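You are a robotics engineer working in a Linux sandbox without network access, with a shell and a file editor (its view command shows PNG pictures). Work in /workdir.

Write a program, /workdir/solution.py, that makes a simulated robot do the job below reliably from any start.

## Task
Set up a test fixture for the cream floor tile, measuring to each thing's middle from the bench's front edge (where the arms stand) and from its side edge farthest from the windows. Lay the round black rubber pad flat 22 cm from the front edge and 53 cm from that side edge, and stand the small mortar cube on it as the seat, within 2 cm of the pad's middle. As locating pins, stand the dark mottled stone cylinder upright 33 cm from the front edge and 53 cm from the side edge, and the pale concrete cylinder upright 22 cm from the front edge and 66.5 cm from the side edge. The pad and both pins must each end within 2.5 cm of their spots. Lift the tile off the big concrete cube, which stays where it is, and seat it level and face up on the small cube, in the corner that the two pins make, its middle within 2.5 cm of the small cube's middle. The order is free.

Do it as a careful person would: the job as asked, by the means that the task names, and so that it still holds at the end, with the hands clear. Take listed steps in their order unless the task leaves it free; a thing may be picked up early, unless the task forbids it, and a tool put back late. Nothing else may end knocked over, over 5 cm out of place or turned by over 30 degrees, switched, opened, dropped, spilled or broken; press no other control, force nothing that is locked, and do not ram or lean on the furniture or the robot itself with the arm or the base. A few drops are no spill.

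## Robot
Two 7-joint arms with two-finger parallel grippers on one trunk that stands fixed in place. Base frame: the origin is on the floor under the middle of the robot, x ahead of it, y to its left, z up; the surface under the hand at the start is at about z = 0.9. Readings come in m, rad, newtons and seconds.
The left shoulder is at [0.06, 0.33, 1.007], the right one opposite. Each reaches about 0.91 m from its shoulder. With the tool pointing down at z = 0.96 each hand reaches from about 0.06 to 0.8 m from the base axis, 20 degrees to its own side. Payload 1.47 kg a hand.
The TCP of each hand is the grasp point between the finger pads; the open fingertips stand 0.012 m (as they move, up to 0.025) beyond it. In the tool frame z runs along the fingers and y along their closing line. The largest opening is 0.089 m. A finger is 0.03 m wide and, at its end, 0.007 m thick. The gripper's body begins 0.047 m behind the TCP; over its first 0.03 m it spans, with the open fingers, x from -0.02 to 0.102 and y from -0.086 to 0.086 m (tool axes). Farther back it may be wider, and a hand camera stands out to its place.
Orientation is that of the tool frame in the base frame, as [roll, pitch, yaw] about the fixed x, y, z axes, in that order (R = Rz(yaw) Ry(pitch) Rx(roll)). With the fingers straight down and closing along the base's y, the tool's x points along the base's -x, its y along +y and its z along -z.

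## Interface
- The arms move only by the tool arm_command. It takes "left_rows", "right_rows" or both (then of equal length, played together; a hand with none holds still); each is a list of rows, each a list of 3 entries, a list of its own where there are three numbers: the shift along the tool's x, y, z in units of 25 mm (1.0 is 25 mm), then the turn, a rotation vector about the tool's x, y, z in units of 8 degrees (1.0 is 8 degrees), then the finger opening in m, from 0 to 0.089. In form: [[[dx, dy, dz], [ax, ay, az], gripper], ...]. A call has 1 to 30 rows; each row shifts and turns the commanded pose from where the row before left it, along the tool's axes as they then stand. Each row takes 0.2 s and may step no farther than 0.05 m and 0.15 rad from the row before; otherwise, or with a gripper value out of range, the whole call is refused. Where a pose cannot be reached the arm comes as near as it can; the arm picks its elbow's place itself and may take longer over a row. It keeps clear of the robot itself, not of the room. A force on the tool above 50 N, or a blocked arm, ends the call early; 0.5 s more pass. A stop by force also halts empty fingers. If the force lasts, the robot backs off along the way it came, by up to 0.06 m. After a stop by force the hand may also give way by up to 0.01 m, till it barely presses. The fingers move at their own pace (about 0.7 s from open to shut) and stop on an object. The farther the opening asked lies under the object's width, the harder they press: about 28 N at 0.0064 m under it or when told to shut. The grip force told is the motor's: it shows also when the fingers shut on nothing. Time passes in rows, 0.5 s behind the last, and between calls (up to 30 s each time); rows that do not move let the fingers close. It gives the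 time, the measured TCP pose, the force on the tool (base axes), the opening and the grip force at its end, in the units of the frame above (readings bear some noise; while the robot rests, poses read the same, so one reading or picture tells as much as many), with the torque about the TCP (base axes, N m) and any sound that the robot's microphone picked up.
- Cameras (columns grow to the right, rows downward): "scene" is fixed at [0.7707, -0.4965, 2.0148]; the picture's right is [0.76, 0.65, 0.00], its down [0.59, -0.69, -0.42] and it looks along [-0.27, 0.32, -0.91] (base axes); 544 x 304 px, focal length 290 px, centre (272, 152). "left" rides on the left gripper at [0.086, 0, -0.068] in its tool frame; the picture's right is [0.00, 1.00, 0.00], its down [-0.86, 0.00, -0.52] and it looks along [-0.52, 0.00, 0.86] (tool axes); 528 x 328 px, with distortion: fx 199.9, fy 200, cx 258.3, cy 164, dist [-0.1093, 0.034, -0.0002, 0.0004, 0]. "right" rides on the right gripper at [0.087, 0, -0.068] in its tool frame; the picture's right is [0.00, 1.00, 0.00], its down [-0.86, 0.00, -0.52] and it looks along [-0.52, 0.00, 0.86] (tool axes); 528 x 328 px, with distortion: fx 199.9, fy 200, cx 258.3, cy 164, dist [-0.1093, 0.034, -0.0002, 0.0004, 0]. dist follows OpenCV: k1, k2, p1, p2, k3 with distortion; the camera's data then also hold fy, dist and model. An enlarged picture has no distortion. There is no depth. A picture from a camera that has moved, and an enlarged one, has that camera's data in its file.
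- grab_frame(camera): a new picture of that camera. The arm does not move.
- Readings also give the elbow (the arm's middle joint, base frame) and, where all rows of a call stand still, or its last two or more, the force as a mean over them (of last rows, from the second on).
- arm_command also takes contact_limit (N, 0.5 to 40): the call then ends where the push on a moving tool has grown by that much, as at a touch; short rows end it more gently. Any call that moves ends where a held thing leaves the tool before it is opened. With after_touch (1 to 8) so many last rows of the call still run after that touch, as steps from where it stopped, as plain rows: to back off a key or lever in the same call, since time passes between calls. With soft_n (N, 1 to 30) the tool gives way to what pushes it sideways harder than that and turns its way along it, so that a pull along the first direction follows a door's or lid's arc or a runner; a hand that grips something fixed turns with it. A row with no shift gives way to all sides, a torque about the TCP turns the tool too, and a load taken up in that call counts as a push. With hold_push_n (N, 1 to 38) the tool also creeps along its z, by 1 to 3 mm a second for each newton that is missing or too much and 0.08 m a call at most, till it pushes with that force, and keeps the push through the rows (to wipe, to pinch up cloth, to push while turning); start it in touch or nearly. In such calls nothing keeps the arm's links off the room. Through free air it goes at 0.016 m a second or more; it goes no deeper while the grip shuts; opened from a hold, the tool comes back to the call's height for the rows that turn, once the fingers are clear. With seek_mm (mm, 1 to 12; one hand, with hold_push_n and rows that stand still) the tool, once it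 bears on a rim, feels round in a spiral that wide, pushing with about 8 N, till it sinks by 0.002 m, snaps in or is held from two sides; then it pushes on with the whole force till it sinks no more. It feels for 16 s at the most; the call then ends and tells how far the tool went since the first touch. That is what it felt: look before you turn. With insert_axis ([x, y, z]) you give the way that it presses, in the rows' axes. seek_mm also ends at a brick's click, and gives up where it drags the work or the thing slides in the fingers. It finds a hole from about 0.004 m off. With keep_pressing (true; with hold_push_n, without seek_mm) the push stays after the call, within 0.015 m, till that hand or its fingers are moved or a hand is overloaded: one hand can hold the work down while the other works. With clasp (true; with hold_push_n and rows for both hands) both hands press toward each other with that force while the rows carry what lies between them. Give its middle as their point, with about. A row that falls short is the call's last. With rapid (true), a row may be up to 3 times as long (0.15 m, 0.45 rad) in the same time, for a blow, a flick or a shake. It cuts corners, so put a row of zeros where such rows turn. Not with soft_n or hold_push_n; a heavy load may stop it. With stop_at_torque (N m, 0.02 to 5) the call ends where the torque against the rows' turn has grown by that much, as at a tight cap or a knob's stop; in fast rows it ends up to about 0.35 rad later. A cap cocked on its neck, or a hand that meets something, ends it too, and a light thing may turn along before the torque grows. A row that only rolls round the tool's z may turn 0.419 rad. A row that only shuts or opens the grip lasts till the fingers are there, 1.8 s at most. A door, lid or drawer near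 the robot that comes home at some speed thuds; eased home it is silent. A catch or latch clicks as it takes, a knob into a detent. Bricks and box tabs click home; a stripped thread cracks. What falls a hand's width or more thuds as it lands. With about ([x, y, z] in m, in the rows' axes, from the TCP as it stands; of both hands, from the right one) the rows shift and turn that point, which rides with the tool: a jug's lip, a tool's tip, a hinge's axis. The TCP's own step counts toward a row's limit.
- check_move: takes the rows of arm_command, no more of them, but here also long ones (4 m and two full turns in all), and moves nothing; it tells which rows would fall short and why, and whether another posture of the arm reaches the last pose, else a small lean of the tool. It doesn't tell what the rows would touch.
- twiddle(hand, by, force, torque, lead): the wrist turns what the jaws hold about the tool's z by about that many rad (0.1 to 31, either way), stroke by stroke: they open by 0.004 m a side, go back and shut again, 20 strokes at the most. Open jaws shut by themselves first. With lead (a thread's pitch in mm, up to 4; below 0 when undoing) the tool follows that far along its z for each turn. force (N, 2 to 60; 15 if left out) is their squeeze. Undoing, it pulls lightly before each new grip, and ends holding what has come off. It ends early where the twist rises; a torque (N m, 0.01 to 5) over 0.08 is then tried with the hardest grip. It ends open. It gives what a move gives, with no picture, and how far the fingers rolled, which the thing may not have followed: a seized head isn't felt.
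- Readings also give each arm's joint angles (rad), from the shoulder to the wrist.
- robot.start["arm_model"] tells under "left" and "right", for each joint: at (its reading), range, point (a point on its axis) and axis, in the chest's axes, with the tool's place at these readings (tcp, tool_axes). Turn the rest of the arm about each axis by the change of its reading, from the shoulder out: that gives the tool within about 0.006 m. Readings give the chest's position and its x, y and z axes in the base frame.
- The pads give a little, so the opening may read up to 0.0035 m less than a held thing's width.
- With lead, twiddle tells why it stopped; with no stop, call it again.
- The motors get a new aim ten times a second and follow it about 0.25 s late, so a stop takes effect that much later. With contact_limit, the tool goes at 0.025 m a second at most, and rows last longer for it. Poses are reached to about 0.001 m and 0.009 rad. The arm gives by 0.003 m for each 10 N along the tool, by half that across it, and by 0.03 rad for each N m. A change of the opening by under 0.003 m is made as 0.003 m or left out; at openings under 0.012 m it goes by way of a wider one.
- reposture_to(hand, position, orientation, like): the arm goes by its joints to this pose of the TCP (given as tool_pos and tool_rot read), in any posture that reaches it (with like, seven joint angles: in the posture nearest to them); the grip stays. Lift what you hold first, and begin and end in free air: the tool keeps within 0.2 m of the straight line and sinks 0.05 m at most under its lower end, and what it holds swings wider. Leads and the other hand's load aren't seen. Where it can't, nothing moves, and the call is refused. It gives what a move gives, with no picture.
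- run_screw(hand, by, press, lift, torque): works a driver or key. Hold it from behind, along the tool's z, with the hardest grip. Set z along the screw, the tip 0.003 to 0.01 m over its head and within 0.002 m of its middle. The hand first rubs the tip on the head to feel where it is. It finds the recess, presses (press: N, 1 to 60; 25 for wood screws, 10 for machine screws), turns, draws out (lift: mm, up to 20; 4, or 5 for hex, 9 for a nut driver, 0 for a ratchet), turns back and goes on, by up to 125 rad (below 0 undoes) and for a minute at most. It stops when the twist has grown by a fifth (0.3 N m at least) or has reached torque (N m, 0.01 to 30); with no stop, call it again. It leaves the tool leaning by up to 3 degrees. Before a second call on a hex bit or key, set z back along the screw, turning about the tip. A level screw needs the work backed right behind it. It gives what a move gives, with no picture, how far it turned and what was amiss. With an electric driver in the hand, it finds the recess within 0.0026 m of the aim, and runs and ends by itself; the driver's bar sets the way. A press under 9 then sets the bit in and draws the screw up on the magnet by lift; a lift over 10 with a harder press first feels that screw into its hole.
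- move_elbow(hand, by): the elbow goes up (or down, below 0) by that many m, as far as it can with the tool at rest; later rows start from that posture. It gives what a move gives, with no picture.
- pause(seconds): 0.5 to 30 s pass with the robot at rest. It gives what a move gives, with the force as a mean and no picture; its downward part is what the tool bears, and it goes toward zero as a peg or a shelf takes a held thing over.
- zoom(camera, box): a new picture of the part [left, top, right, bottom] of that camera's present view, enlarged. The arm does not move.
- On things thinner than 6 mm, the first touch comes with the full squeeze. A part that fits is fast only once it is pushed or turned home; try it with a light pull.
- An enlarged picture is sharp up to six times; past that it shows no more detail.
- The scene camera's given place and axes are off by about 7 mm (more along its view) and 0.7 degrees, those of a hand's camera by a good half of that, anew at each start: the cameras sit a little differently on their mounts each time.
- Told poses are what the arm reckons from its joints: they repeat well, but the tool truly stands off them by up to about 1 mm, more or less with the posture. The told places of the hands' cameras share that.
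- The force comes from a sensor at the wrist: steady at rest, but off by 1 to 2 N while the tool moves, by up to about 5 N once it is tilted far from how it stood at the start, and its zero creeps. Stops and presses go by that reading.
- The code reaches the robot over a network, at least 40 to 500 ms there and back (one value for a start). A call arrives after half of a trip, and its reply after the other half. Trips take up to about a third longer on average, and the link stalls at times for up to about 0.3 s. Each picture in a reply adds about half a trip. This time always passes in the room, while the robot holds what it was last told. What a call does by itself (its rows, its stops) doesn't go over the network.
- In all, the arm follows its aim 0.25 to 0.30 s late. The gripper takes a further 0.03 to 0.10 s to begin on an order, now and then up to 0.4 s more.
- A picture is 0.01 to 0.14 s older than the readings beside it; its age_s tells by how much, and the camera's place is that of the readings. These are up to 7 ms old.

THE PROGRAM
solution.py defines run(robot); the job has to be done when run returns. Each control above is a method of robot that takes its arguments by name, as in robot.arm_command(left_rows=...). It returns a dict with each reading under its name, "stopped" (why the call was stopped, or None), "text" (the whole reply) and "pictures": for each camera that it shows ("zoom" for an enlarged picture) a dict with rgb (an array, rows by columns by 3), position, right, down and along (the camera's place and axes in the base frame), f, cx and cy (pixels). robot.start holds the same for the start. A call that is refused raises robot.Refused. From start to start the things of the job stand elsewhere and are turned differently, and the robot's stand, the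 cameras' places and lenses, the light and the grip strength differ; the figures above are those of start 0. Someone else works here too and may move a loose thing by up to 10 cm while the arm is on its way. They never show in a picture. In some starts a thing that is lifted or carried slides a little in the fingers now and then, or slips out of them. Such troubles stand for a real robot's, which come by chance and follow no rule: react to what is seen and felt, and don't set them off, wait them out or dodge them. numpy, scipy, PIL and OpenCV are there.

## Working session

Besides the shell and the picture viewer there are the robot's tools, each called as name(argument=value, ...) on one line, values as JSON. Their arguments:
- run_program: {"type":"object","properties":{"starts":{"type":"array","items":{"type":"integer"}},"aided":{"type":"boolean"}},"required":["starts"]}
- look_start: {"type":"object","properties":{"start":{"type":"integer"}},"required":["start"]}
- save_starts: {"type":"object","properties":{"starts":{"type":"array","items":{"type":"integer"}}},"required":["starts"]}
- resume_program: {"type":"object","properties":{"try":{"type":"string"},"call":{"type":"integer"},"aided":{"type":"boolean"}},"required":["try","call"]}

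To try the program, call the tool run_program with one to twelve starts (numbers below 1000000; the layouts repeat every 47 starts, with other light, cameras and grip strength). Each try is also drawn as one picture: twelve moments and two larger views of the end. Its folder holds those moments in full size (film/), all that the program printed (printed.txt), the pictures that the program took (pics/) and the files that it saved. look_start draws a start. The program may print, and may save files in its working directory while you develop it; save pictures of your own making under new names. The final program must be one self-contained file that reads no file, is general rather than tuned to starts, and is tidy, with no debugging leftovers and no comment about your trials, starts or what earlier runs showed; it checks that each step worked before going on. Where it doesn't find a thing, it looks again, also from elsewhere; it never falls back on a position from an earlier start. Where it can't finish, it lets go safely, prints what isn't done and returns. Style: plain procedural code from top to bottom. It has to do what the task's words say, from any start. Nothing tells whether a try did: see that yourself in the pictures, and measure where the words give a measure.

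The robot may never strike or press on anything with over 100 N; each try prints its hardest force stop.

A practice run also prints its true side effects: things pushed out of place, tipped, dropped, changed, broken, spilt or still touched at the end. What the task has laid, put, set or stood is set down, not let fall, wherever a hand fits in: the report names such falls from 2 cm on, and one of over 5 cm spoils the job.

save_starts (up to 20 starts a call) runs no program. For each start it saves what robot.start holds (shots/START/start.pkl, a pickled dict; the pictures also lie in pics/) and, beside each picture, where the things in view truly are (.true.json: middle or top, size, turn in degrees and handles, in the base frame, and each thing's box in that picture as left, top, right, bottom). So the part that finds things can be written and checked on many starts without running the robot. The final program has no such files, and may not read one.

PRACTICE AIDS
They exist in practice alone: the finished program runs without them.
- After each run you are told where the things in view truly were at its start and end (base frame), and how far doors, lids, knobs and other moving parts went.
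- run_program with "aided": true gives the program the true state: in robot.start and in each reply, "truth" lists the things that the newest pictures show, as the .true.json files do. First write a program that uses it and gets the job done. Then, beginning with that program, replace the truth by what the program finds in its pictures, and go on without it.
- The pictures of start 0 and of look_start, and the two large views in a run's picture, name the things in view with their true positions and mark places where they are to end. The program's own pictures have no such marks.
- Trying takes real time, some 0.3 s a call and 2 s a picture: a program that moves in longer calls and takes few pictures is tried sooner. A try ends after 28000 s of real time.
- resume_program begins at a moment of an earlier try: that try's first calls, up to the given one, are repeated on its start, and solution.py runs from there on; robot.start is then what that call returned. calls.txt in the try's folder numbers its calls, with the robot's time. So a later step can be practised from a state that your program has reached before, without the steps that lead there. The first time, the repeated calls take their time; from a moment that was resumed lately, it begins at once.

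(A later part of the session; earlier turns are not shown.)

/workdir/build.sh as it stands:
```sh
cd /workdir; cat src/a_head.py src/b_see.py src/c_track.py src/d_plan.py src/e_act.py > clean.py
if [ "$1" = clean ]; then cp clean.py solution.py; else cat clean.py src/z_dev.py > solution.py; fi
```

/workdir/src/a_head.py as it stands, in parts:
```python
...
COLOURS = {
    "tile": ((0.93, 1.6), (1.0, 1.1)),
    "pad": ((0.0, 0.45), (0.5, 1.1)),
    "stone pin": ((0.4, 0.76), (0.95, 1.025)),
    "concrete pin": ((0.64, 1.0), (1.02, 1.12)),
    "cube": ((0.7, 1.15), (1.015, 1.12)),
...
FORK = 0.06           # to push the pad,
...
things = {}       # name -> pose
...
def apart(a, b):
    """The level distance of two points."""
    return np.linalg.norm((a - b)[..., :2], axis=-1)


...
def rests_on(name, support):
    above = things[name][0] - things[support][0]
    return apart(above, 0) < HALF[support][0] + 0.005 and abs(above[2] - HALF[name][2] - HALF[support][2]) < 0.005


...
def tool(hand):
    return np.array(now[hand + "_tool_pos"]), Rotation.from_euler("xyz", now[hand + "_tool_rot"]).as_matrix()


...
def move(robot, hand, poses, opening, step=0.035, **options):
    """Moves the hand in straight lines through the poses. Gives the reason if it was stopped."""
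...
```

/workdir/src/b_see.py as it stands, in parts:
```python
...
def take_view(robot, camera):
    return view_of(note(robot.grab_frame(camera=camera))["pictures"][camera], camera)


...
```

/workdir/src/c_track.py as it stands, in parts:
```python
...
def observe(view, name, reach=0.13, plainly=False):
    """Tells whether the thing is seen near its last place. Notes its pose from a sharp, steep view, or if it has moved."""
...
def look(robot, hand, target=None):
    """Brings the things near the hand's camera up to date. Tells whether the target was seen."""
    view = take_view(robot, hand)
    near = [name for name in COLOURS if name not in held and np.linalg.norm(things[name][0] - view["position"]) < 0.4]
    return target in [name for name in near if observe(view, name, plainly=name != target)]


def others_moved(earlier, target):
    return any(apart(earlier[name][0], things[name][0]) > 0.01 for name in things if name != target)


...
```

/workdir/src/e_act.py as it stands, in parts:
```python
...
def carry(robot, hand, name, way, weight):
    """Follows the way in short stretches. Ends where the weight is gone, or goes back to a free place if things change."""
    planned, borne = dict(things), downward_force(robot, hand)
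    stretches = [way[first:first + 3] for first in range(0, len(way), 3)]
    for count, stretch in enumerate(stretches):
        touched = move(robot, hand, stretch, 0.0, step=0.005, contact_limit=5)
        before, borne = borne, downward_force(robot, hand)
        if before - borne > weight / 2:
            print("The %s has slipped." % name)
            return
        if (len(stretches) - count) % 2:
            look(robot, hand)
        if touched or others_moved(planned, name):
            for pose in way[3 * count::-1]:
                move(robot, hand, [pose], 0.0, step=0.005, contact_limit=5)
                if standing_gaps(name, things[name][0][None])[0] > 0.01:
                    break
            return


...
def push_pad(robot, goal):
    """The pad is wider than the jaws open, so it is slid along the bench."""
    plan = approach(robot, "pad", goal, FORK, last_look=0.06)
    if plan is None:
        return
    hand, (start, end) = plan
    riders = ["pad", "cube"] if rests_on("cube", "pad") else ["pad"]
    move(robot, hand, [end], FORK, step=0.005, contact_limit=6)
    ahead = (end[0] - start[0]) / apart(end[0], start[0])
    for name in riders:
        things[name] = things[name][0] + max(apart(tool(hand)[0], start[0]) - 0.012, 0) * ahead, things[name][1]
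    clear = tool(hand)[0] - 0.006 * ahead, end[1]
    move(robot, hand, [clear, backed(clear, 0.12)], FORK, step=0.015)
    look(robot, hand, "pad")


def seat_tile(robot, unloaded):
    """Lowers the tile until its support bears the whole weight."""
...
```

```bash
cd /workdir; python3 - <<'EOF'
p='src/e_act.py'; s=open(p).read()
old=s[s.index('    hand, (start, end) = plan\n    riders'):s.index('    clear = tool(hand)[0]')]
new='''    hand, (start, end) = plan
    planned, ahead = dict(things), (end[0] - start[0]) / apart(end[0], start[0])
    riders = ["pad", "cube"] if rests_on("cube", "pad") else ["pad"]
    for position in np.linspace(start[0], end[0], int(apart(start[0], end[0]) / 0.08) + 2)[1:]:
        touched = move(robot, hand, [(position, end[1])], FORK, step=0.005, contact_limit=16)
        for name in riders:
            planned[name] = things[name] = planned[name][0] + (apart(tool(hand)[0], start[0]) - 0.012) * ahead, planned[name][1]
        start = tool(hand)[0] - 0.012 * ahead, start[1]
        glance(robot)
        if touched or others_moved(planned, None):
            break
'''
s=s.replace(old,new)
s=s.replace('''        if (len(stretches) - count) % 2:
            look(robot, hand)
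''','''        if (len(stretches) - count) % 2:
            look(robot, hand)
        else:
            glance(robot)
''')
open(p,'w').write(s)
p='src/c_track.py'; s=open(p).read()
s=s.replace('''def others_moved(''','''def glance(robot):
    """Notes what the scene camera plainly shows to have moved."""
    view = take_view(robot, "scene")
    for name in set(COLOURS) - set(held):
        observe(view, name, plainly=True)


def others_moved(''')
open(p,'w').write(s)
EOF
bash build.sh; rm runs/010_*/log.pkl.bak 2>/dev/null
```

```text
(no output)
```

run_program(starts=[0,16,28], aided=true)

```text
start 0: the program ran to its end; ended at 362 s after 198 calls; force stops 0; side effects: none; picture: runs/011_start0/film.png
truly, at the start (base frame, m): capping pad middle [0.384, 0.15, 0.906], turned -90.0 degrees; far bench top top [1.135, -0.485, 0.9], turned -90.0 degrees; mortar cube middle [0.493, 0.082, 0.925], turned -27.0 degrees; rock core middle [0.571, -0.044, 0.95], turned 76.0 degrees; drilled concrete core middle [0.915, -0.272, 0.95], turned 176.0 degrees; floor tile middle [0.464, -0.49, 1.007], turned -90.0 degrees; far bench front first drawer middle [0.46, 0.065, 0.769], slid to 0.0 (shut 0.0, open 0.38); concrete cube middle [0.464, -0.49, 0.95], turned -90.0 degrees
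truly, at the end (base frame, m): capping pad middle [0.495, -0.154, 0.906], turned -87.0 degrees; mortar cube middle [0.495, -0.154, 0.938], turned -45.0 degrees; rock core middle [0.603, -0.154, 0.95], turned 61.0 degrees; drilled concrete core middle [0.493, -0.291, 0.95], turned -124.0 degrees; floor tile middle [0.493, -0.155, 0.97], turned -90.0 degrees; concrete cube middle [0.464, -0.49, 0.95], turned -90.0 degrees
truly, parts that move: far bench front first drawer slides from 0 (shut) to 380 (open) mm: 0 at the start, 0 to 0 on the way, 0 at the end; far bench front second drawer slides from 0 (shut) to 380 (open) mm: 0 at the start, 0 to 0 on the way, 0 at the end
The fixture is set up.

start 16: the program ran to its end; ended at 406 s after 224 calls; force stops 0; side effects: none; picture: runs/011_start16/film.png
truly, at the start (base frame, m): capping pad middle [0.481, 0.141, 0.906], turned 82.0 degrees; mortar cube middle [0.606, 0.08, 0.925], turned 103.0 degrees; rock core middle [0.421, -0.156, 0.95], turned 50.0 degrees; drilled concrete core middle [0.779, -0.028, 0.95], turned 10.0 degrees; floor tile middle [0.519, -0.49, 1.007], turned -90.0 degrees; concrete cube middle [0.519, -0.49, 0.95], turned -90.0 degrees; far bench front first drawer middle [0.56, 0.065, 0.769], slid to 0.0 (shut 0.0, open 0.38)
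truly, at the end (base frame, m): capping pad middle [0.595, -0.15, 0.906], turned 82.0 degrees; mortar cube middle [0.596, -0.148, 0.938], turned 120.0 degrees; rock core middle [0.707, -0.148, 0.95], turned 42.0 degrees; drilled concrete core middle [0.596, -0.287, 0.95], turned -52.0 degrees; floor tile middle [0.599, -0.151, 0.97], turned -89.0 degrees; concrete cube middle [0.519, -0.49, 0.95], turned -90.0 degrees
truly, parts that move: far bench front first drawer slides from 0 (shut) to 380 (open) mm: 0 at the start, 0 to 0 on the way, 0 at the end; far bench front second drawer slides from 0 (shut) to 380 (open) mm: 0 at the start, 0 to 0 on the way, 0 at the end
The concrete pin has slipped.
The fixture is set up.

start 28: the program ran to its end; ended at 296 s after 163 calls; force stops 0; side effects: none; picture: runs/011_start28/film.png
truly, at the start (base frame, m): capping pad middle [0.495, 0.25, 0.906], turned -90.0 degrees; far bench top top [1.285, -0.385, 0.9], turned -90.0 degrees; mortar cube middle [0.672, 0.181, 0.925], turned -102.0 degrees; rock core middle [0.592, 0.203, 0.95], turned -174.0 degrees; drilled concrete core middle [0.657, -0.261, 0.95], turned 8.0 degrees; floor tile middle [0.575, -0.39, 1.007], turned -90.0 degrees; concrete cube middle [0.575, -0.39, 0.95], turned -90.0 degrees
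truly, at the end (base frame, m): capping pad middle [0.642, -0.052, 0.906], turned -86.0 degrees; mortar cube middle [0.642, -0.052, 0.938], turned -120.0 degrees; rock core middle [0.752, -0.05, 0.95], turned 171.0 degrees; drilled concrete core middle [0.643, -0.189, 0.95], turned 83.0 degrees; floor tile middle [0.644, -0.053, 0.97], turned -90.0 degrees
truly, parts that move: far bench front first drawer slides from 0 (shut) to 380 (open) mm: 0 at the start, 0 to 0 on the way, 0 at the end; far bench front second drawer slides from 0 (shut) to 380 (open) mm: 0 at the start, 0 to 0 on the way, 0 at the end
The fixture is set up.
```

View /workdir/runs/011_start28/film.png

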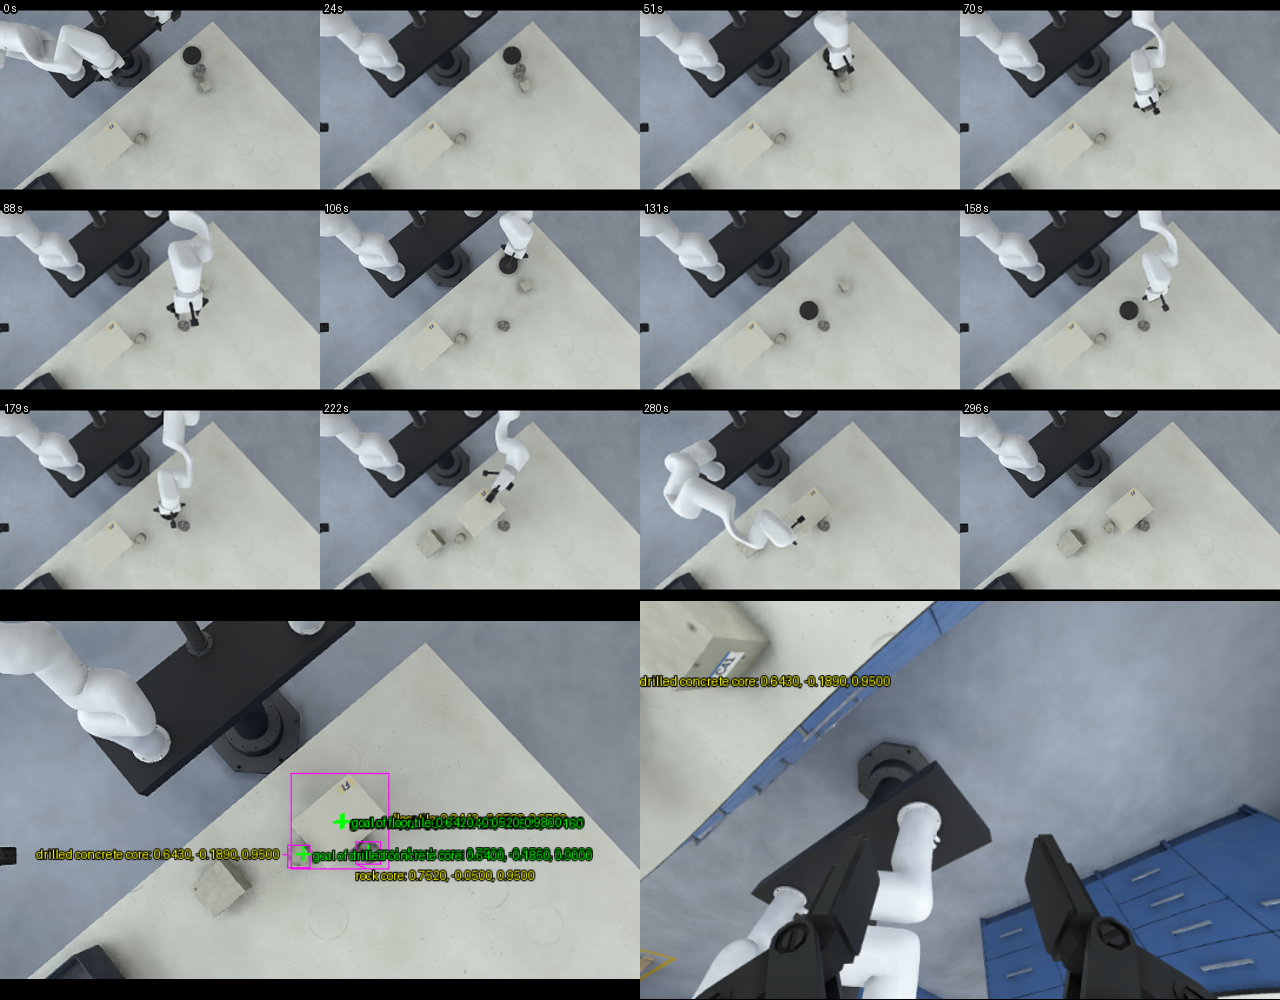

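```bash
cd /workdir; grep -v "     see \|view #\|  force " runs/011_start28/log.txt | sed -n '/work_on pad/,$p' | cut -c1-170
```

```text
== work_on pad {'tile': [152, 868], 'block': [152, 868], 'pad': [75, 230], 'stone pin': [330, 530], 'concrete pin': [235, 740], 'cube': [250, 299]}
 plan pad [75, 230] -> [220, 530] ('left', 'lean 0', 'yaw', array([-64., -64.]), [[196, 480]]) 0.0s
 plan pad [75, 230] -> [220, 530] ('left', 'lean 0', 'yaw', array([-64., -64.]), [[196, 480]]) 0.0s
   c55 t95.7 left [45, 169] z148 err [-1. -1.  3.] 0.4 F [0.1, 0.5, -0.2] o 0.0605 0.1 
   c57 t99.2 left [46, 169] z85 err [ 1. -1. -0.] 0.4 F [0.1, 0.6, -0.3] o 0.0605 0.1 
   c59 t102.5 left [46, 168] z25 err [0. 0. 0.] 0.4 F [0.3, 0.4, 0.2] o 0.0605 0.1 
   TRUE-MOVED pad [73, 229] [100, 282] 0.906 -88.0 0
   c60 t106.0 left [77, 231] z25 err [1. 0. 1.] 0.2 F [0.0, 1.5, 0.5] o 0.0605 0.2 
   TRUE-MOVED pad [100, 282] [128, 344] 0.906 -87.0 0
   c62 t110.0 left [105, 293] z25 err [-0. -0. -0.] 0.3 F [0.3, 0.8, 0.2] o 0.0605 1.2 
   TRUE-MOVED pad [129, 344] [159, 406] 0.907 -86.0 0
   c64 t114.0 left [136, 355] z24 err [-0. -0. -0.] 0.3 F [-1.9, 1.7, 2.0] o 0.0605 1.4 
   TRUE-MOVED pad [159, 406] [189, 466] 0.906 -86.0 0
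   c66 t118.0 left [165, 416] z24 err [-1.  2. -1.] 0.3 F [-1.1, 2.4, 1.5] o 0.0605 0.9 
   TRUE-MOVED pad [189, 466] [219, 531] 0.906 -86.0 0
   c68 t122.2 left [195, 480] z25 err [-0. -1.  1.] 0.4 F [-1.0, 1.4, 1.5] o 0.0605 0.7 
   c70 t125.2 left [193, 475] z144 err [ 0.  0. -1.] 0.4 F [0.2, -0.5, -0.3] o 0.0605 0.0 
   c72 t128.1 left [120, 432] z269 err [-0. -0. -1.] 0.1 F [0.3, 0.3, -0.4] o 0.06 0.2 
   c73 t130.8 left [-140, -122] z350 err [ 1. -0.  0.] 0.1 F [0.0, 0.2, -0.5] o 0.0605 0.1 
== work_on cube {'tile': [152, 868], 'block': [152, 868], 'pad': [219, 530], 'stone pin': [330, 530], 'concrete pin': [235, 740], 'cube': [250, 299]}
 plan cube [250, 299] -> [219, 530] ('left', 'lean 10', 'yaw', array([-10., -30.]), [[250, 299], [249, 370], [219, 429], [219, 489]]) 0.2s
 plan cube [250, 299] -> [219, 530] ('left', 'lean 10', 'yaw', array([-10., -30.]), [[250, 299], [249, 370], [219, 429], [219, 489]]) 0.2s
   c75 t136.9 left [229, 294] z152 err [-0.  1. -0.] 0.2 F [0.0, 0.3, -0.4] o 0.0888 0.1 
   c77 t140.4 left [240, 296] z93 err [ 1.  1. -0.] 0.3 F [0.0, 0.3, -0.7] o 0.0888 0.0 
   c79 t143.9 left [250, 299] z34 err [ 0. -0.  0.] 0.2 F [-0.3, -0.1, 0.0] o 0.0888 0.1 
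   c82 t147.1 left [250, 299] z34  F [-0.1, 0.0, 0.2] o 0.0499 27.7 
   c83 t148.9 left [250, 299] z64 err [-0. -0. -0.] 0.2 F [0.1, 0.3, -3.3] o 0.0499 28.1 
 WEIGHT cube 3.3
   c86 t153.7 left [250, 339] z65 err [-0.  0.  0.] 0.2 F [0.0, 0.6, -2.6] o 0.0499 28.1 
   c89 t158.1 left [250, 385] z65 err [ 1. -0. -0.] 0.4 F [-0.2, 0.2, -3.3] o 0.0499 28.0 
   c92 t163.2 left [220, 429] z65 err [0. 1. 0.] 0.6 F [0.1, 0.1, -3.3] o 0.0499 27.7 
   c95 t167.7 left [219, 473] z66 err [-1.  1.  1.] 0.6 F [-0.3, 0.2, -2.9] o 0.0499 27.7 
   c98 t172.8 left [220, 531] z64 err [ 1. -0. -1.] 0.4 F [0.6, 0.2, -3.6] o 0.0499 28.0 
   c101 t177.3 left [220, 531] z48 err [ 0. -1.  8.] 0.2 F [-0.2, 0.4, -1.5] o 0.0499 28.1 stopped in row 12 (left hand): the force on the tool changed by as much as was 
   c102 t178.7 left [219, 531] z47  F [0.1, 0.0, 0.1] o 0.0715 0.0 
   c103 t181.1 left [206, 522] z165 err [ 0.  0. -0.] 0.0 F [-0.1, 0.5, -0.1] o 0.0715 0.2 
   c105 t183.1 left [151, 487] z269 err [-0. -1. -1.] 0.1 F [-0.3, 0.1, -0.6] o 0.0715 0.0 
   c106 t185.9 left [-140, -121] z349 err [ 1. -1. -1.] 0.2 F [-0.2, 0.4, -0.3] o 0.0715 0.1 
== work_on tile {'tile': [152, 868], 'block': [152, 868], 'pad': [219, 531], 'stone pin': [327, 530], 'concrete pin': [235, 740], 'cube': [218, 531]}
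 plan tile [152, 868] -> [219, 532] ('left', 'lean 90', 'yaw', array([-90., -90.]), [[133, 786]]) 0.0s
   c108 t190.1 left [112, 690] z276 err [ 1. -1. -1.] 0.3 F [0.9, 0.3, 0.0] o 0.0715 0.1 
   c110 t199.2 left [118, 716] z109 err [-0.  2.  2.] 0.3 F [0.1, 0.5, -0.3] o 0.0355 0.1 
   c112 t203.6 left [135, 786] z107 err [ 0. -1. -0.] 0.2 F [0.0, 0.4, -0.5] o 0.0355 0.0 
   c114 t206.3 left [135, 786] z107  F [-0.2, 0.8, -0.3] o 0.0139 27.8 
   c115 t208.1 left [134, 786] z130 err [-0.  0. -2.] 0.5 F [-0.5, 0.8, -8.9] o 0.0139 28.3 
 WEIGHT tile 8.8
   c119 t224.9 left [188, 449] z131 err [-1.  1. -1.] 0.2 F [0.1, 0.2, -9.3] o 0.0139 27.9 
   c121 t228.2 left [188, 450] z82 err [-1. -0.  0.] 0.3 F [0.5, 0.3, -9.3] o 0.0139 27.7 
   c124 t232.1 left [205, 449] z82 err [1. 0. 0.] 0.5 F [-0.3, 0.3, -9.4] o 0.0139 28.0 
   c125 t234.5 left [205, 449] z70 err [ 0. -0.  7.] 1.0 F [0.1, 0.3, -4.7] o 0.0139 27.8 stopped in row 9 (left hand): the force on the tool changed by as much as was as
   c127 t237.0 left [205, 449] z70 err [0. 0. 2.] 0.1 F [-0.4, 0.3, -2.4] o 0.0139 28.0 
   c129 t239.4 left [205, 448] z69 err [0. 0. 1.] 0.2 F [-0.8, 1.5, 2.3] o 0.0139 27.7 
   c131 t243.3 left [205, 449] z70  F [-0.6, -0.1, 2.1] o 0.0353 0.2 
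   c132 t245.8 left [190, 382] z68 err [-0. -2.  1.] 1.6 F [0.8, -1.8, 4.2] o 0.0348 0.1 
   c133 t247.6 left [191, 381] z268 err [ 1.  2. -2.] 0.4 F [0.5, 0.1, -0.6] o 0.0355 0.1 
   c134 t251.7 left [-142, -122] z350 err [-1.  0.  0.] 0.2 F [0.4, 0.5, 0.1] o 0.0355 0.1 
== work_on concrete pin {'tile': [222, 533], 'block': [152, 868], 'pad': [221, 534], 'stone pin': [330, 529], 'concrete pin': [235, 740], 'cube': [218, 531]}
 plan concrete pin [235, 740] -> [220, 666] ('right', 'lean 0', 'yaw', array([15., 90.]), [[235, 740], [227, 703]]) 0.2s
 plan concrete pin [235, 740] -> [220, 666] ('right', 'lean 0', 'yaw', array([15., 90.]), [[235, 740], [227, 703]]) 0.2s
   c137 t257.8 right [234, 741] z197 err [-1. -2.  0.] 0.3 F [-0.4, -0.1, -0.2] o 0.0888 0.0 
   c139 t262.0 right [236, 739] z137 err [ 1.  0. -0.] 0.3 F [-0.5, 0.1, -0.2] o 0.0888 0.1 
   c141 t265.9 right [235, 739] z78 err [1. 1. 1.] 0.3 F [-0.5, 0.0, 0.0] o 0.0888 0.1 
   c144 t269.1 right [235, 739] z78  F [-0.4, -0.1, -0.1] o 0.0535 28.2 
   c145 t270.4 right [235, 739] z95 err [-0.  0. -0.] 0.2 F [-0.2, 0.3, -5.9] o 0.0535 27.8 
 WEIGHT concrete pin 5.4
   c148 t274.6 right [227, 733] z96 err [-0. -0.  1.] 0.2 F [-0.1, 0.1, -5.6] o 0.0535 28.3 
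   c151 t279.1 right [227, 687] z95 err [-0.  0. -0.] 0.1 F [-0.2, 0.1, -5.4] o 0.0535 27.4 
   c154 t282.4 right [220, 666] z95 err [-0. -0. -0.] 0.1 F [-0.1, 0.0, -5.3] o 0.0535 27.7 
   c157 t287.1 right [219, 666] z78 err [-1.  0.  8.] 0.1 F [-0.2, 0.3, -4.8] o 0.0535 27.8 stopped in row 12 (right hand): the force on the tool changed by as much as wa
   c158 t288.5 right [220, 666] z78  F [-0.3, 0.2, -0.2] o 0.072 0.1 
   c159 t290.8 right [220, 666] z198 err [-1. -1. -0.] 0.2 F [-0.6, 0.3, 0.4] o 0.072 0.0 
   c161 t292.8 right [186, 673] z270 err [0. 1. 0.] 0.0 F [-0.1, -0.1, -0.8] o 0.072 0.0 
   c162 t295.5 right [-144, 1078] z350 err [ 1.  0. -0.] 0.3 F [-0.3, 0.1, -0.3] o 0.072 0.0 
PRINT The fixture is set up.
END {'tile': [222, 533], 'block': [152, 868], 'pad': [221, 534], 'stone pin': [330, 529], 'concrete pin': [218, 666], 'cube': [218, 531]} {'corner': array([0.421, 0.478, 
```

```bash
cd /workdir; for r in 011_start0 011_start16 011_start28; do echo $r; sed -n '/WEIGHT tile/,/work_on/p' runs/$r/log.txt | grep -v "     see [pcs]" | cut -c1-140; done
```

```text
011_start0
 WEIGHT tile 9.1
   c131 t248.7 left [190, 452] z131 err [ 1. -1. -1.] 0.6 F [-1.3, -2.2, -8.5] o 0.014 27.5 
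  view #47 left c132
   c133 t251.9 left [189, 450] z82 err [-0. -0.  0.] 0.2 F [-1.3, -2.2, -8.3] o 0.014 27.9 
      force 8.2
  view #48 scene c135
     see tile 0.55/0.95 [209, 532] shift 1 ERR [1. 1. 2.] next 0.36
   c136 t255.7 left [202, 450] z81 err [ 0.  0. -1.] 0.2 F [-1.5, -2.1, -8.5] o 0.014 28.2 
   c137 t258.2 left [202, 450] z70 err [0. 0. 8.] 0.8 F [-0.9, -2.9, -5.9] o 0.014 28.1 stopped in row 9 (left hand): the force on the tool 
      force 4.7
   c139 t260.7 left [202, 450] z69 err [0. 0. 2.] 0.1 F [-1.9, -2.0, -2.1] o 0.014 27.4 
      force 0.8
   c141 t263.3 left [202, 450] z69 err [0. 0. 1.] 0.4 F [-2.1, -1.5, 3.1] o 0.014 27.2 
      force -3.2
   c143 t266.9 left [202, 450] z69  F [-0.9, -2.2, 2.9] o 0.0356 0.0 
   c144 t269.4 left [187, 384] z68 err [-1. -2.  0.] 1.3 F [-1.0, -5.1, 4.8] o 0.0348 0.2 
   c145 t271.3 left [187, 382] z268 err [ 0.  2. -2.] 0.2 F [-1.3, -2.3, 0.4] o 0.0356 0.1 
   c146 t276.1 left [9, -223] z349 err [ 0.  0. -1.] 0.2 F [-0.2, -0.2, -0.3] o 0.0356 0.2 
  view #49 scene c147
     see tile 0.50/0.97 [220, 534] shift 2 ERR [ 1. -1. -0.] next 0.33
  view #50 scene c148
     see tile 0.61/0.89 [217, 534] shift 3 ERR [-2. -1. -0.] next 0.44
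== work_on concrete pin {'tile': [220, 534], 'block': [190, 867], 'pad': [224, 536], 'stone pin': [329, 532], 'concrete pin': [633, 644], 'c
011_start16
 WEIGHT tile 8.9
   c136 t254.4 left [190, 448] z131 err [-1.  2. -1.] 0.4 F [0.1, -0.2, -9.4] o 0.0139 22.0 
  view #49 left c137
   c138 t257.8 left [192, 449] z83 err [-0.  1.  1.] 0.1 F [0.3, -0.4, -8.9] o 0.0139 21.8 
      force 9.1
  view #50 scene c140
     see tile 0.70/0.94 [216, 532] shift 6 ERR [2. 0. 1.] next 0.40
   c141 t261.3 left [203, 450] z81 err [-0.  0. -1.] 0.2 F [0.1, -0.7, -9.4] o 0.0139 22.0 
   c142 t263.8 left [203, 450] z69 err [ 0. -1.  7.] 1.1 F [0.1, -0.5, -4.8] o 0.0139 22.5 stopped in row 9 (left hand): the force on the to
      force 4.6
   c144 t266.4 left [203, 450] z69 err [0. 0. 2.] 0.1 F [-0.6, 0.2, -0.6] o 0.0139 21.8 
      force -1.0
   c146 t270.8 left [204, 450] z68  F [0.0, -0.7, 0.9] o 0.0357 0.1 
   c147 t273.3 left [188, 382] z68 err [-1. -0. -1.] 0.2 F [0.4, -2.2, 4.4] o 0.0347 0.0 
   c148 t275.2 left [188, 380] z268 err [-1.  1. -2.] 0.1 F [-0.1, -0.2, -0.3] o 0.036 0.1 
   c149 t279.3 left [-93, -220] z350 err [-0.  0.  0.] 0.1 F [-0.1, -0.7, -0.7] o 0.036 0.2 
  view #51 scene c150
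     see tile 0.70/1.00 [225, 532] shift 0 ERR [ 1. -0. -0.] next 0.39
  view #52 scene c151
     see tile 0.58/0.97 [223, 532] shift 2 ERR [-0. -0. -0.] next 0.38
== work_on concrete pin {'tile': [225, 532], 'block': [142, 870], 'pad': [222, 534], 'stone pin': [333, 530], 'concrete pin': [402, 412], 'c
011_start28
 WEIGHT tile 8.8
   c119 t224.9 left [188, 449] z131 err [-1.  1. -1.] 0.2 F [0.1, 0.2, -9.3] o 0.0139 27.9 
  view #41 left c120
   c121 t228.2 left [188, 450] z82 err [-1. -0.  0.] 0.3 F [0.5, 0.3, -9.3] o 0.0139 27.7 
      force 9.4
  view #42 scene c123
     see tile 0.64/0.93 [206, 533] shift 1 ERR [ 1. -0.  1.] next 0.38
   c124 t232.1 left [205, 449] z82 err [1. 0. 0.] 0.5 F [-0.3, 0.3, -9.4] o 0.0139 28.0 
   c125 t234.5 left [205, 449] z70 err [ 0. -0.  7.] 1.0 F [0.1, 0.3, -4.7] o 0.0139 27.8 stopped in row 9 (left hand): the force on the too
      force 4.6
   c127 t237.0 left [205, 449] z70 err [0. 0. 2.] 0.1 F [-0.4, 0.3, -2.4] o 0.0139 28.0 
      force 1.4
   c129 t239.4 left [205, 448] z69 err [0. 0. 1.] 0.2 F [-0.8, 1.5, 2.3] o 0.0139 27.7 
      force -2.5
   c131 t243.3 left [205, 449] z70  F [-0.6, -0.1, 2.1] o 0.0353 0.2 
   c132 t245.8 left [190, 382] z68 err [-0. -2.  1.] 1.6 F [0.8, -1.8, 4.2] o 0.0348 0.1 
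   c133 t247.6 left [191, 381] z268 err [ 1.  2. -2.] 0.4 F [0.5, 0.1, -0.6] o 0.0355 0.1 
   c134 t251.7 left [-142, -122] z350 err [-1.  0.  0.] 0.2 F [0.4, 0.5, 0.1] o 0.0355 0.1 
  view #43 scene c135
     see tile 0.64/1.00 [222, 533] shift 1 ERR [ 1. -0. -0.] next 0.38
  view #44 scene c136
     see tile 0.60/0.96 [221, 533] shift 1 ERR [-0. -1. -0.] next 0.34
== work_on concrete pin {'tile': [222, 533], 'block': [152, 868], 'pad': [221, 534], 'stone pin': [330, 529], 'concrete pin': [235, 740], 'c
```

```bash
cd /workdir; sed -n '/work_on concrete/,$p' runs/011_start16/log.txt | grep -v "     see [pst]\|see cube" | cut -c1-150 | head -70; grep -c "" runs/011_start16/log.txt; grep "work_on\|TRUE\|PRINT\|FIND\|ROOM" runs/011_start0/log.txt | cut -c1-100
```

```text
== work_on concrete pin {'tile': [225, 532], 'block': [142, 870], 'pad': [222, 534], 'stone pin': [333, 530], 'concrete pin': [402, 412], 'cube': [220
 plan concrete pin [402, 412] -> [220, 665] ('right', 'lean 30', 'yaw', array([ 15., -75.]), [[402, 412], [446, 479], [446, 539], [431, 599], [371, 65
 plan concrete pin [402, 412] -> [220, 665] ('right', 'lean 30', 'yaw', array([ 15., -75.]), [[402, 412], [446, 479], [446, 539], [431, 599], [371, 65
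   c152 t286.1 right [344, 427] z181 err [-0.  1.  1.] 0.3 F [-1.2, 0.1, 0.3] o 0.0884 0.0 
  view #53 right c153
     see concrete pin 0.58/1.00 [404, 409] shift 4 ERR [-0.  1.  0.] next 0.13
   c154 t290.1 right [374, 421] z128 err [ 0. -1. -1.] 0.3 F [-1.6, 0.5, 0.4] o 0.0884 0.0 
  view #54 right c155
     see concrete pin 0.45/1.00 [405, 410] shift 1 ERR [ 1. -0.  0.] 
   c156 t293.8 right [402, 412] z78 err [-0.  1.  1.] 0.3 F [-1.8, 0.4, 0.4] o 0.0887 0.1 
  view #55 right c157
     see concrete pin 0.39/1.00 [407, 408] shift 3 ERR [3. 1. 0.] next 0.19
   c158 t296.3 right [343, 428] z181 err [-1. -0. -0.] 0.4 F [-1.6, 0.1, 0.5] o 0.0884 0.2 
  view #56 right c159
     see concrete pin 0.56/1.00 [404, 409] shift 3 ERR [-0.  1.  0.] next 0.14
 plan concrete pin [404, 409] -> [220, 665] ('right', 'lean 30', 'yaw', array([ 15., -75.]), [[404, 409], [432, 477], [462, 538], [432, 597], [371, 65
   c160 t298.1 right [346, 425] z181 err [ 1. -0. -0.] 0.4 F [-1.5, 0.2, 0.5] o 0.0884 0.0 
  view #57 right c161
     see concrete pin 0.53/1.00 [403, 409] shift 0 ERR [-1.  1.  0.] next 0.17
   c162 t302.7 right [375, 417] z128 err [ 1. -0. -1.] 0.1 F [-1.7, 0.4, 0.4] o 0.0884 0.1 
  view #58 right c163
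     see concrete pin 0.50/1.00 [405, 409] shift 2 ERR [1. 0. 0.] 
   c164 t307.2 right [403, 409] z78 err [-0. -0.  1.] 0.1 F [-1.4, 0.2, 0.5] o 0.0884 0.0 
  view #59 right c165
     see concrete pin 0.44/1.00 [407, 410] shift 2 ERR [ 3. -0.  0.] next 0.18
      force -0.5
   c167 t310.5 right [404, 409] z78  F [-1.6, 0.3, 0.3] o 0.0537 21.8 
   c168 t311.9 right [403, 409] z95 err [-1.  0. -1.] 0.3 F [-1.8, 0.5, -4.8] o 0.0537 21.8 
      force 4.8
 WEIGHT concrete pin 5.3
      force 4.8
   c171 t317.5 right [417, 447] z94 err [-0.  1. -1.] 0.5 F [-1.7, 0.5, -5.0] o 0.0537 21.3 
      force 5.0
  view #60 scene c173
   c174 t322.9 right [448, 494] z96 err [ 1. -1.  0.] 0.5 F [-1.1, 0.2, -4.3] o 0.0537 22.5 
      force 4.4
  view #61 right c176
   c177 t327.6 right [462, 537] z95 err [0. 1. 0.] 0.3 F [-1.7, 0.3, -4.6] o 0.0537 21.7 
      force 4.8
  view #62 scene c179
   c180 t332.4 right [446, 582] z94 err [-0.  1. -1.] 0.3 F [-1.6, 0.6, -5.0] o 0.0537 21.4 
      force 5.1
  view #63 right c182
   c183 t337.7 right [401, 628] z95 err [-1. -0.  0.] 0.2 F [-0.6, -0.3, -4.4] o 0.0537 21.7 
      force 4.3
  view #64 scene c185
   c186 t343.2 right [357, 672] z95 err [ 1.  1. -0.] 0.3 F [0.2, -0.7, -4.3] o 0.0537 22.1 
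      force 4.5
  view #65 right c188
   c189 t348.3 right [311, 702] z95 err [-0.  0.  0.] 0.2 F [1.0, -1.9, -4.2] o 0.0537 22.2 
      force 4.5
  view #66 scene c191
   c192 t352.2 right [291, 702] z98 err [24.  0.  2.] 0.2 F [1.0, -1.5, 0.9] o 0.0544 0.0 stopped in row 7 (right hand): the force on the tool changed
      force -3.0
PRINT The concrete pin has slipped.
   c194 t354.7 right [291, 702] z97 err [ 0.  0. 27.] 0.0 F [1.5, -1.9, 1.9] o 0.0537 21.6 stopped in row 3 (right hand): the force on the tool change
   c195 t356.2 right [291, 702] z97  F [1.1, -1.6, 0.9] o 0.0724 0.1 
   c196 t358.5 right [279, 659] z205 err [-0. -0.  0.] 0.1 F [1.2, -1.5, 0.8] o 0.0724 0.1 
  view #67 right c197
     see concrete pin 0.56/1.00 [290, 700] shift 5 ERR [-0.  2.  0.] next 0.19
   c198 t360.6 right [279, 658] z269 err [ 1.  0. -1.] 0.2 F [1.3, -1.5, 0.8] o 0.0724 0.1 
   c199 t363.4 right [-98, 980] z350 err [-1.  0.  0.] 0.3 F [-0.1, -0.1, 0.3] o 0.0724 0.1 
  view #68 scene c200
     see concrete pin 0.46/1.00 [288, 697] shift 4 ERR [-3.  6.  0.] next 0.39
== work_on concrete pin {'tile': [225, 532], 'block': [142, 870], 'pad': [222, 534], 'stone pin': [333, 530], 'concrete pin': [290, 700], 'cube': [220
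 plan concrete pin [290, 700] -> [220, 665] ('right', 'lean 0', 'yaw', array([60., 90.]), [[290, 700], [225, 682]]) 0.2s
 plan concrete pin [290, 700] -> [220, 665] ('right', 'lean 0', 'yaw', array([60., 90.]), [[290, 700], [225, 682]]) 0.2s
   c201 t368.2 right [289, 699] z195 err [-1.  1. -2.] 0.3 F [-0.2, -0.3, 0.0] o 0.0887 0.0 
  view #69 right c202
     see concrete pin 0.56/1.00 [292, 702] shift 3 ERR [1. 0. 0.] next 0.22
555
 FIND tile
 FIND pad
 FIND stone pin
 FIND concrete pin
 FIND cube
== work_on stone pin {'tile': [190, 867], 'block': [190, 867], 'pad': [113, 228], 'stone pin': [298,
== work_on pad {'tile': [190, 867], 'block': [190, 867], 'pad': [113, 228], 'stone pin': [330, 530],
   TRUE-MOVED pad [112, 227] [103, 285] 0.906 -89.0 0
   TRUE-MOVED pad [103, 285] [90, 354] 0.906 -89.0 0
== work_on pad {'tile': [190, 867], 'block': [190, 867], 'pad': [91, 354], 'stone pin': [330, 530], 
   TRUE-MOVED pad [90, 354] [130, 407] 0.906 -88.0 0
   TRUE-MOVED pad [130, 407] [176, 469] 0.906 -88.0 0
   TRUE-MOVED pad [176, 469] [221, 532] 0.906 -87.0 0
== work_on cube {'tile': [190, 867], 'block': [190, 867], 'pad': [221, 531], 'stone pin': [330, 530]
== work_on tile {'tile': [190, 867], 'block': [190, 867], 'pad': [221, 531], 'stone pin': [327, 530]
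== work_on concrete pin {'tile': [220, 534], 'block': [190, 867], 'pad': [224, 536], 'stone pin': [3
PRINT The fixture is set up.
```

```bash
cd /workdir; for r in 011_start0 011_start16 011_start28; do echo $r; sed -n '/work_on tile/,/work_on conc/p' runs/$r/log.txt | grep  "     see \|view" | cut -c1-140 | head -14; done; python3 dev/show.py 011_start28 40 41 42 011_start16 48 49 50
```

```text
011_start0
  view #46 scene c123
     see tile 0.56/1.00 [190, 866] shift 0 ERR [1. 1. 0.] next 0.37
  view #47 left c132
     see pad 0.51/0.86 [224, 536] shift 5 ERR [ 2. -4.  0.] next 0.30
     see stone pin 0.38/0.48 [323, 530] shift 5 ERR [-7.  2.  0.] 
     see cube 0.61/1.00 [225, 537] shift 7 ERR [ 3. -6. -0.] next 0.24
  view #48 scene c135
     see stone pin 0.52/1.00 [329, 532] shift 2 ERR [-0.  0.  0.] next 0.14
     see tile 0.55/0.95 [209, 532] shift 1 ERR [1. 1. 2.] next 0.36
  view #49 scene c147
     see tile 0.50/0.97 [220, 534] shift 2 ERR [ 1. -1. -0.] next 0.33
  view #50 scene c148
     see tile 0.61/0.89 [217, 534] shift 3 ERR [-2. -1. -0.] next 0.44
     see stone pin 0.49/0.98 [328, 531] shift 2 ERR [-2.  1.  0.] next 0.36
011_start16
  view #48 scene c128
     see tile 0.58/1.00 [142, 870] shift 0 ERR [-1.  1.  0.] next 0.47
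  view #49 left c137
     see pad 0.54/0.84 [222, 534] shift 5 ERR [ 3. -3.  0.] next 0.29
     see stone pin 0.38/0.51 [328, 528] shift 3 ERR [-4.  2.  0.] 
     see concrete pin none
     see cube 0.53/1.00 [224, 533] shift 5 ERR [ 4. -4. -0.] next 0.28
  view #50 scene c140
     see stone pin 0.58/1.00 [333, 530] shift 4 ERR [ 2. -1.  0.] next 0.28
     see tile 0.70/0.94 [216, 532] shift 6 ERR [2. 0. 1.] next 0.40
  view #51 scene c150
     see tile 0.70/1.00 [225, 532] shift 0 ERR [ 1. -0. -0.] next 0.39
  view #52 scene c151
     see tile 0.58/0.97 [223, 532] shift 2 ERR [-0. -0. -0.] next 0.38
011_start28
  view #40 scene c111
     see tile 0.53/1.00 [152, 868] shift 0 ERR [2. 1. 0.] next 0.36
  view #41 left c120
     see pad 0.55/0.84 [221, 534] shift 3 ERR [ 2. -2.  0.] next 0.25
     see stone pin none
     see concrete pin 0.57/0.97 [232, 735] shift 6 ERR [-1.  6.  0.] next 0.38
     see cube 0.51/1.00 [222, 535] shift 6 ERR [ 3. -3. -0.] next 0.26
  view #42 scene c123
     see stone pin 0.61/1.00 [330, 529] shift 3 ERR [1. 1. 0.] next 0.21
     see tile 0.64/0.93 [206, 533] shift 1 ERR [ 1. -0.  1.] next 0.38
  view #43 scene c135
     see tile 0.64/1.00 [222, 533] shift 1 ERR [ 1. -0. -0.] next 0.38
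  view #44 scene c136
     see tile 0.60/0.96 [221, 533] shift 1 ERR [-0. -1. -0.] next 0.34
```

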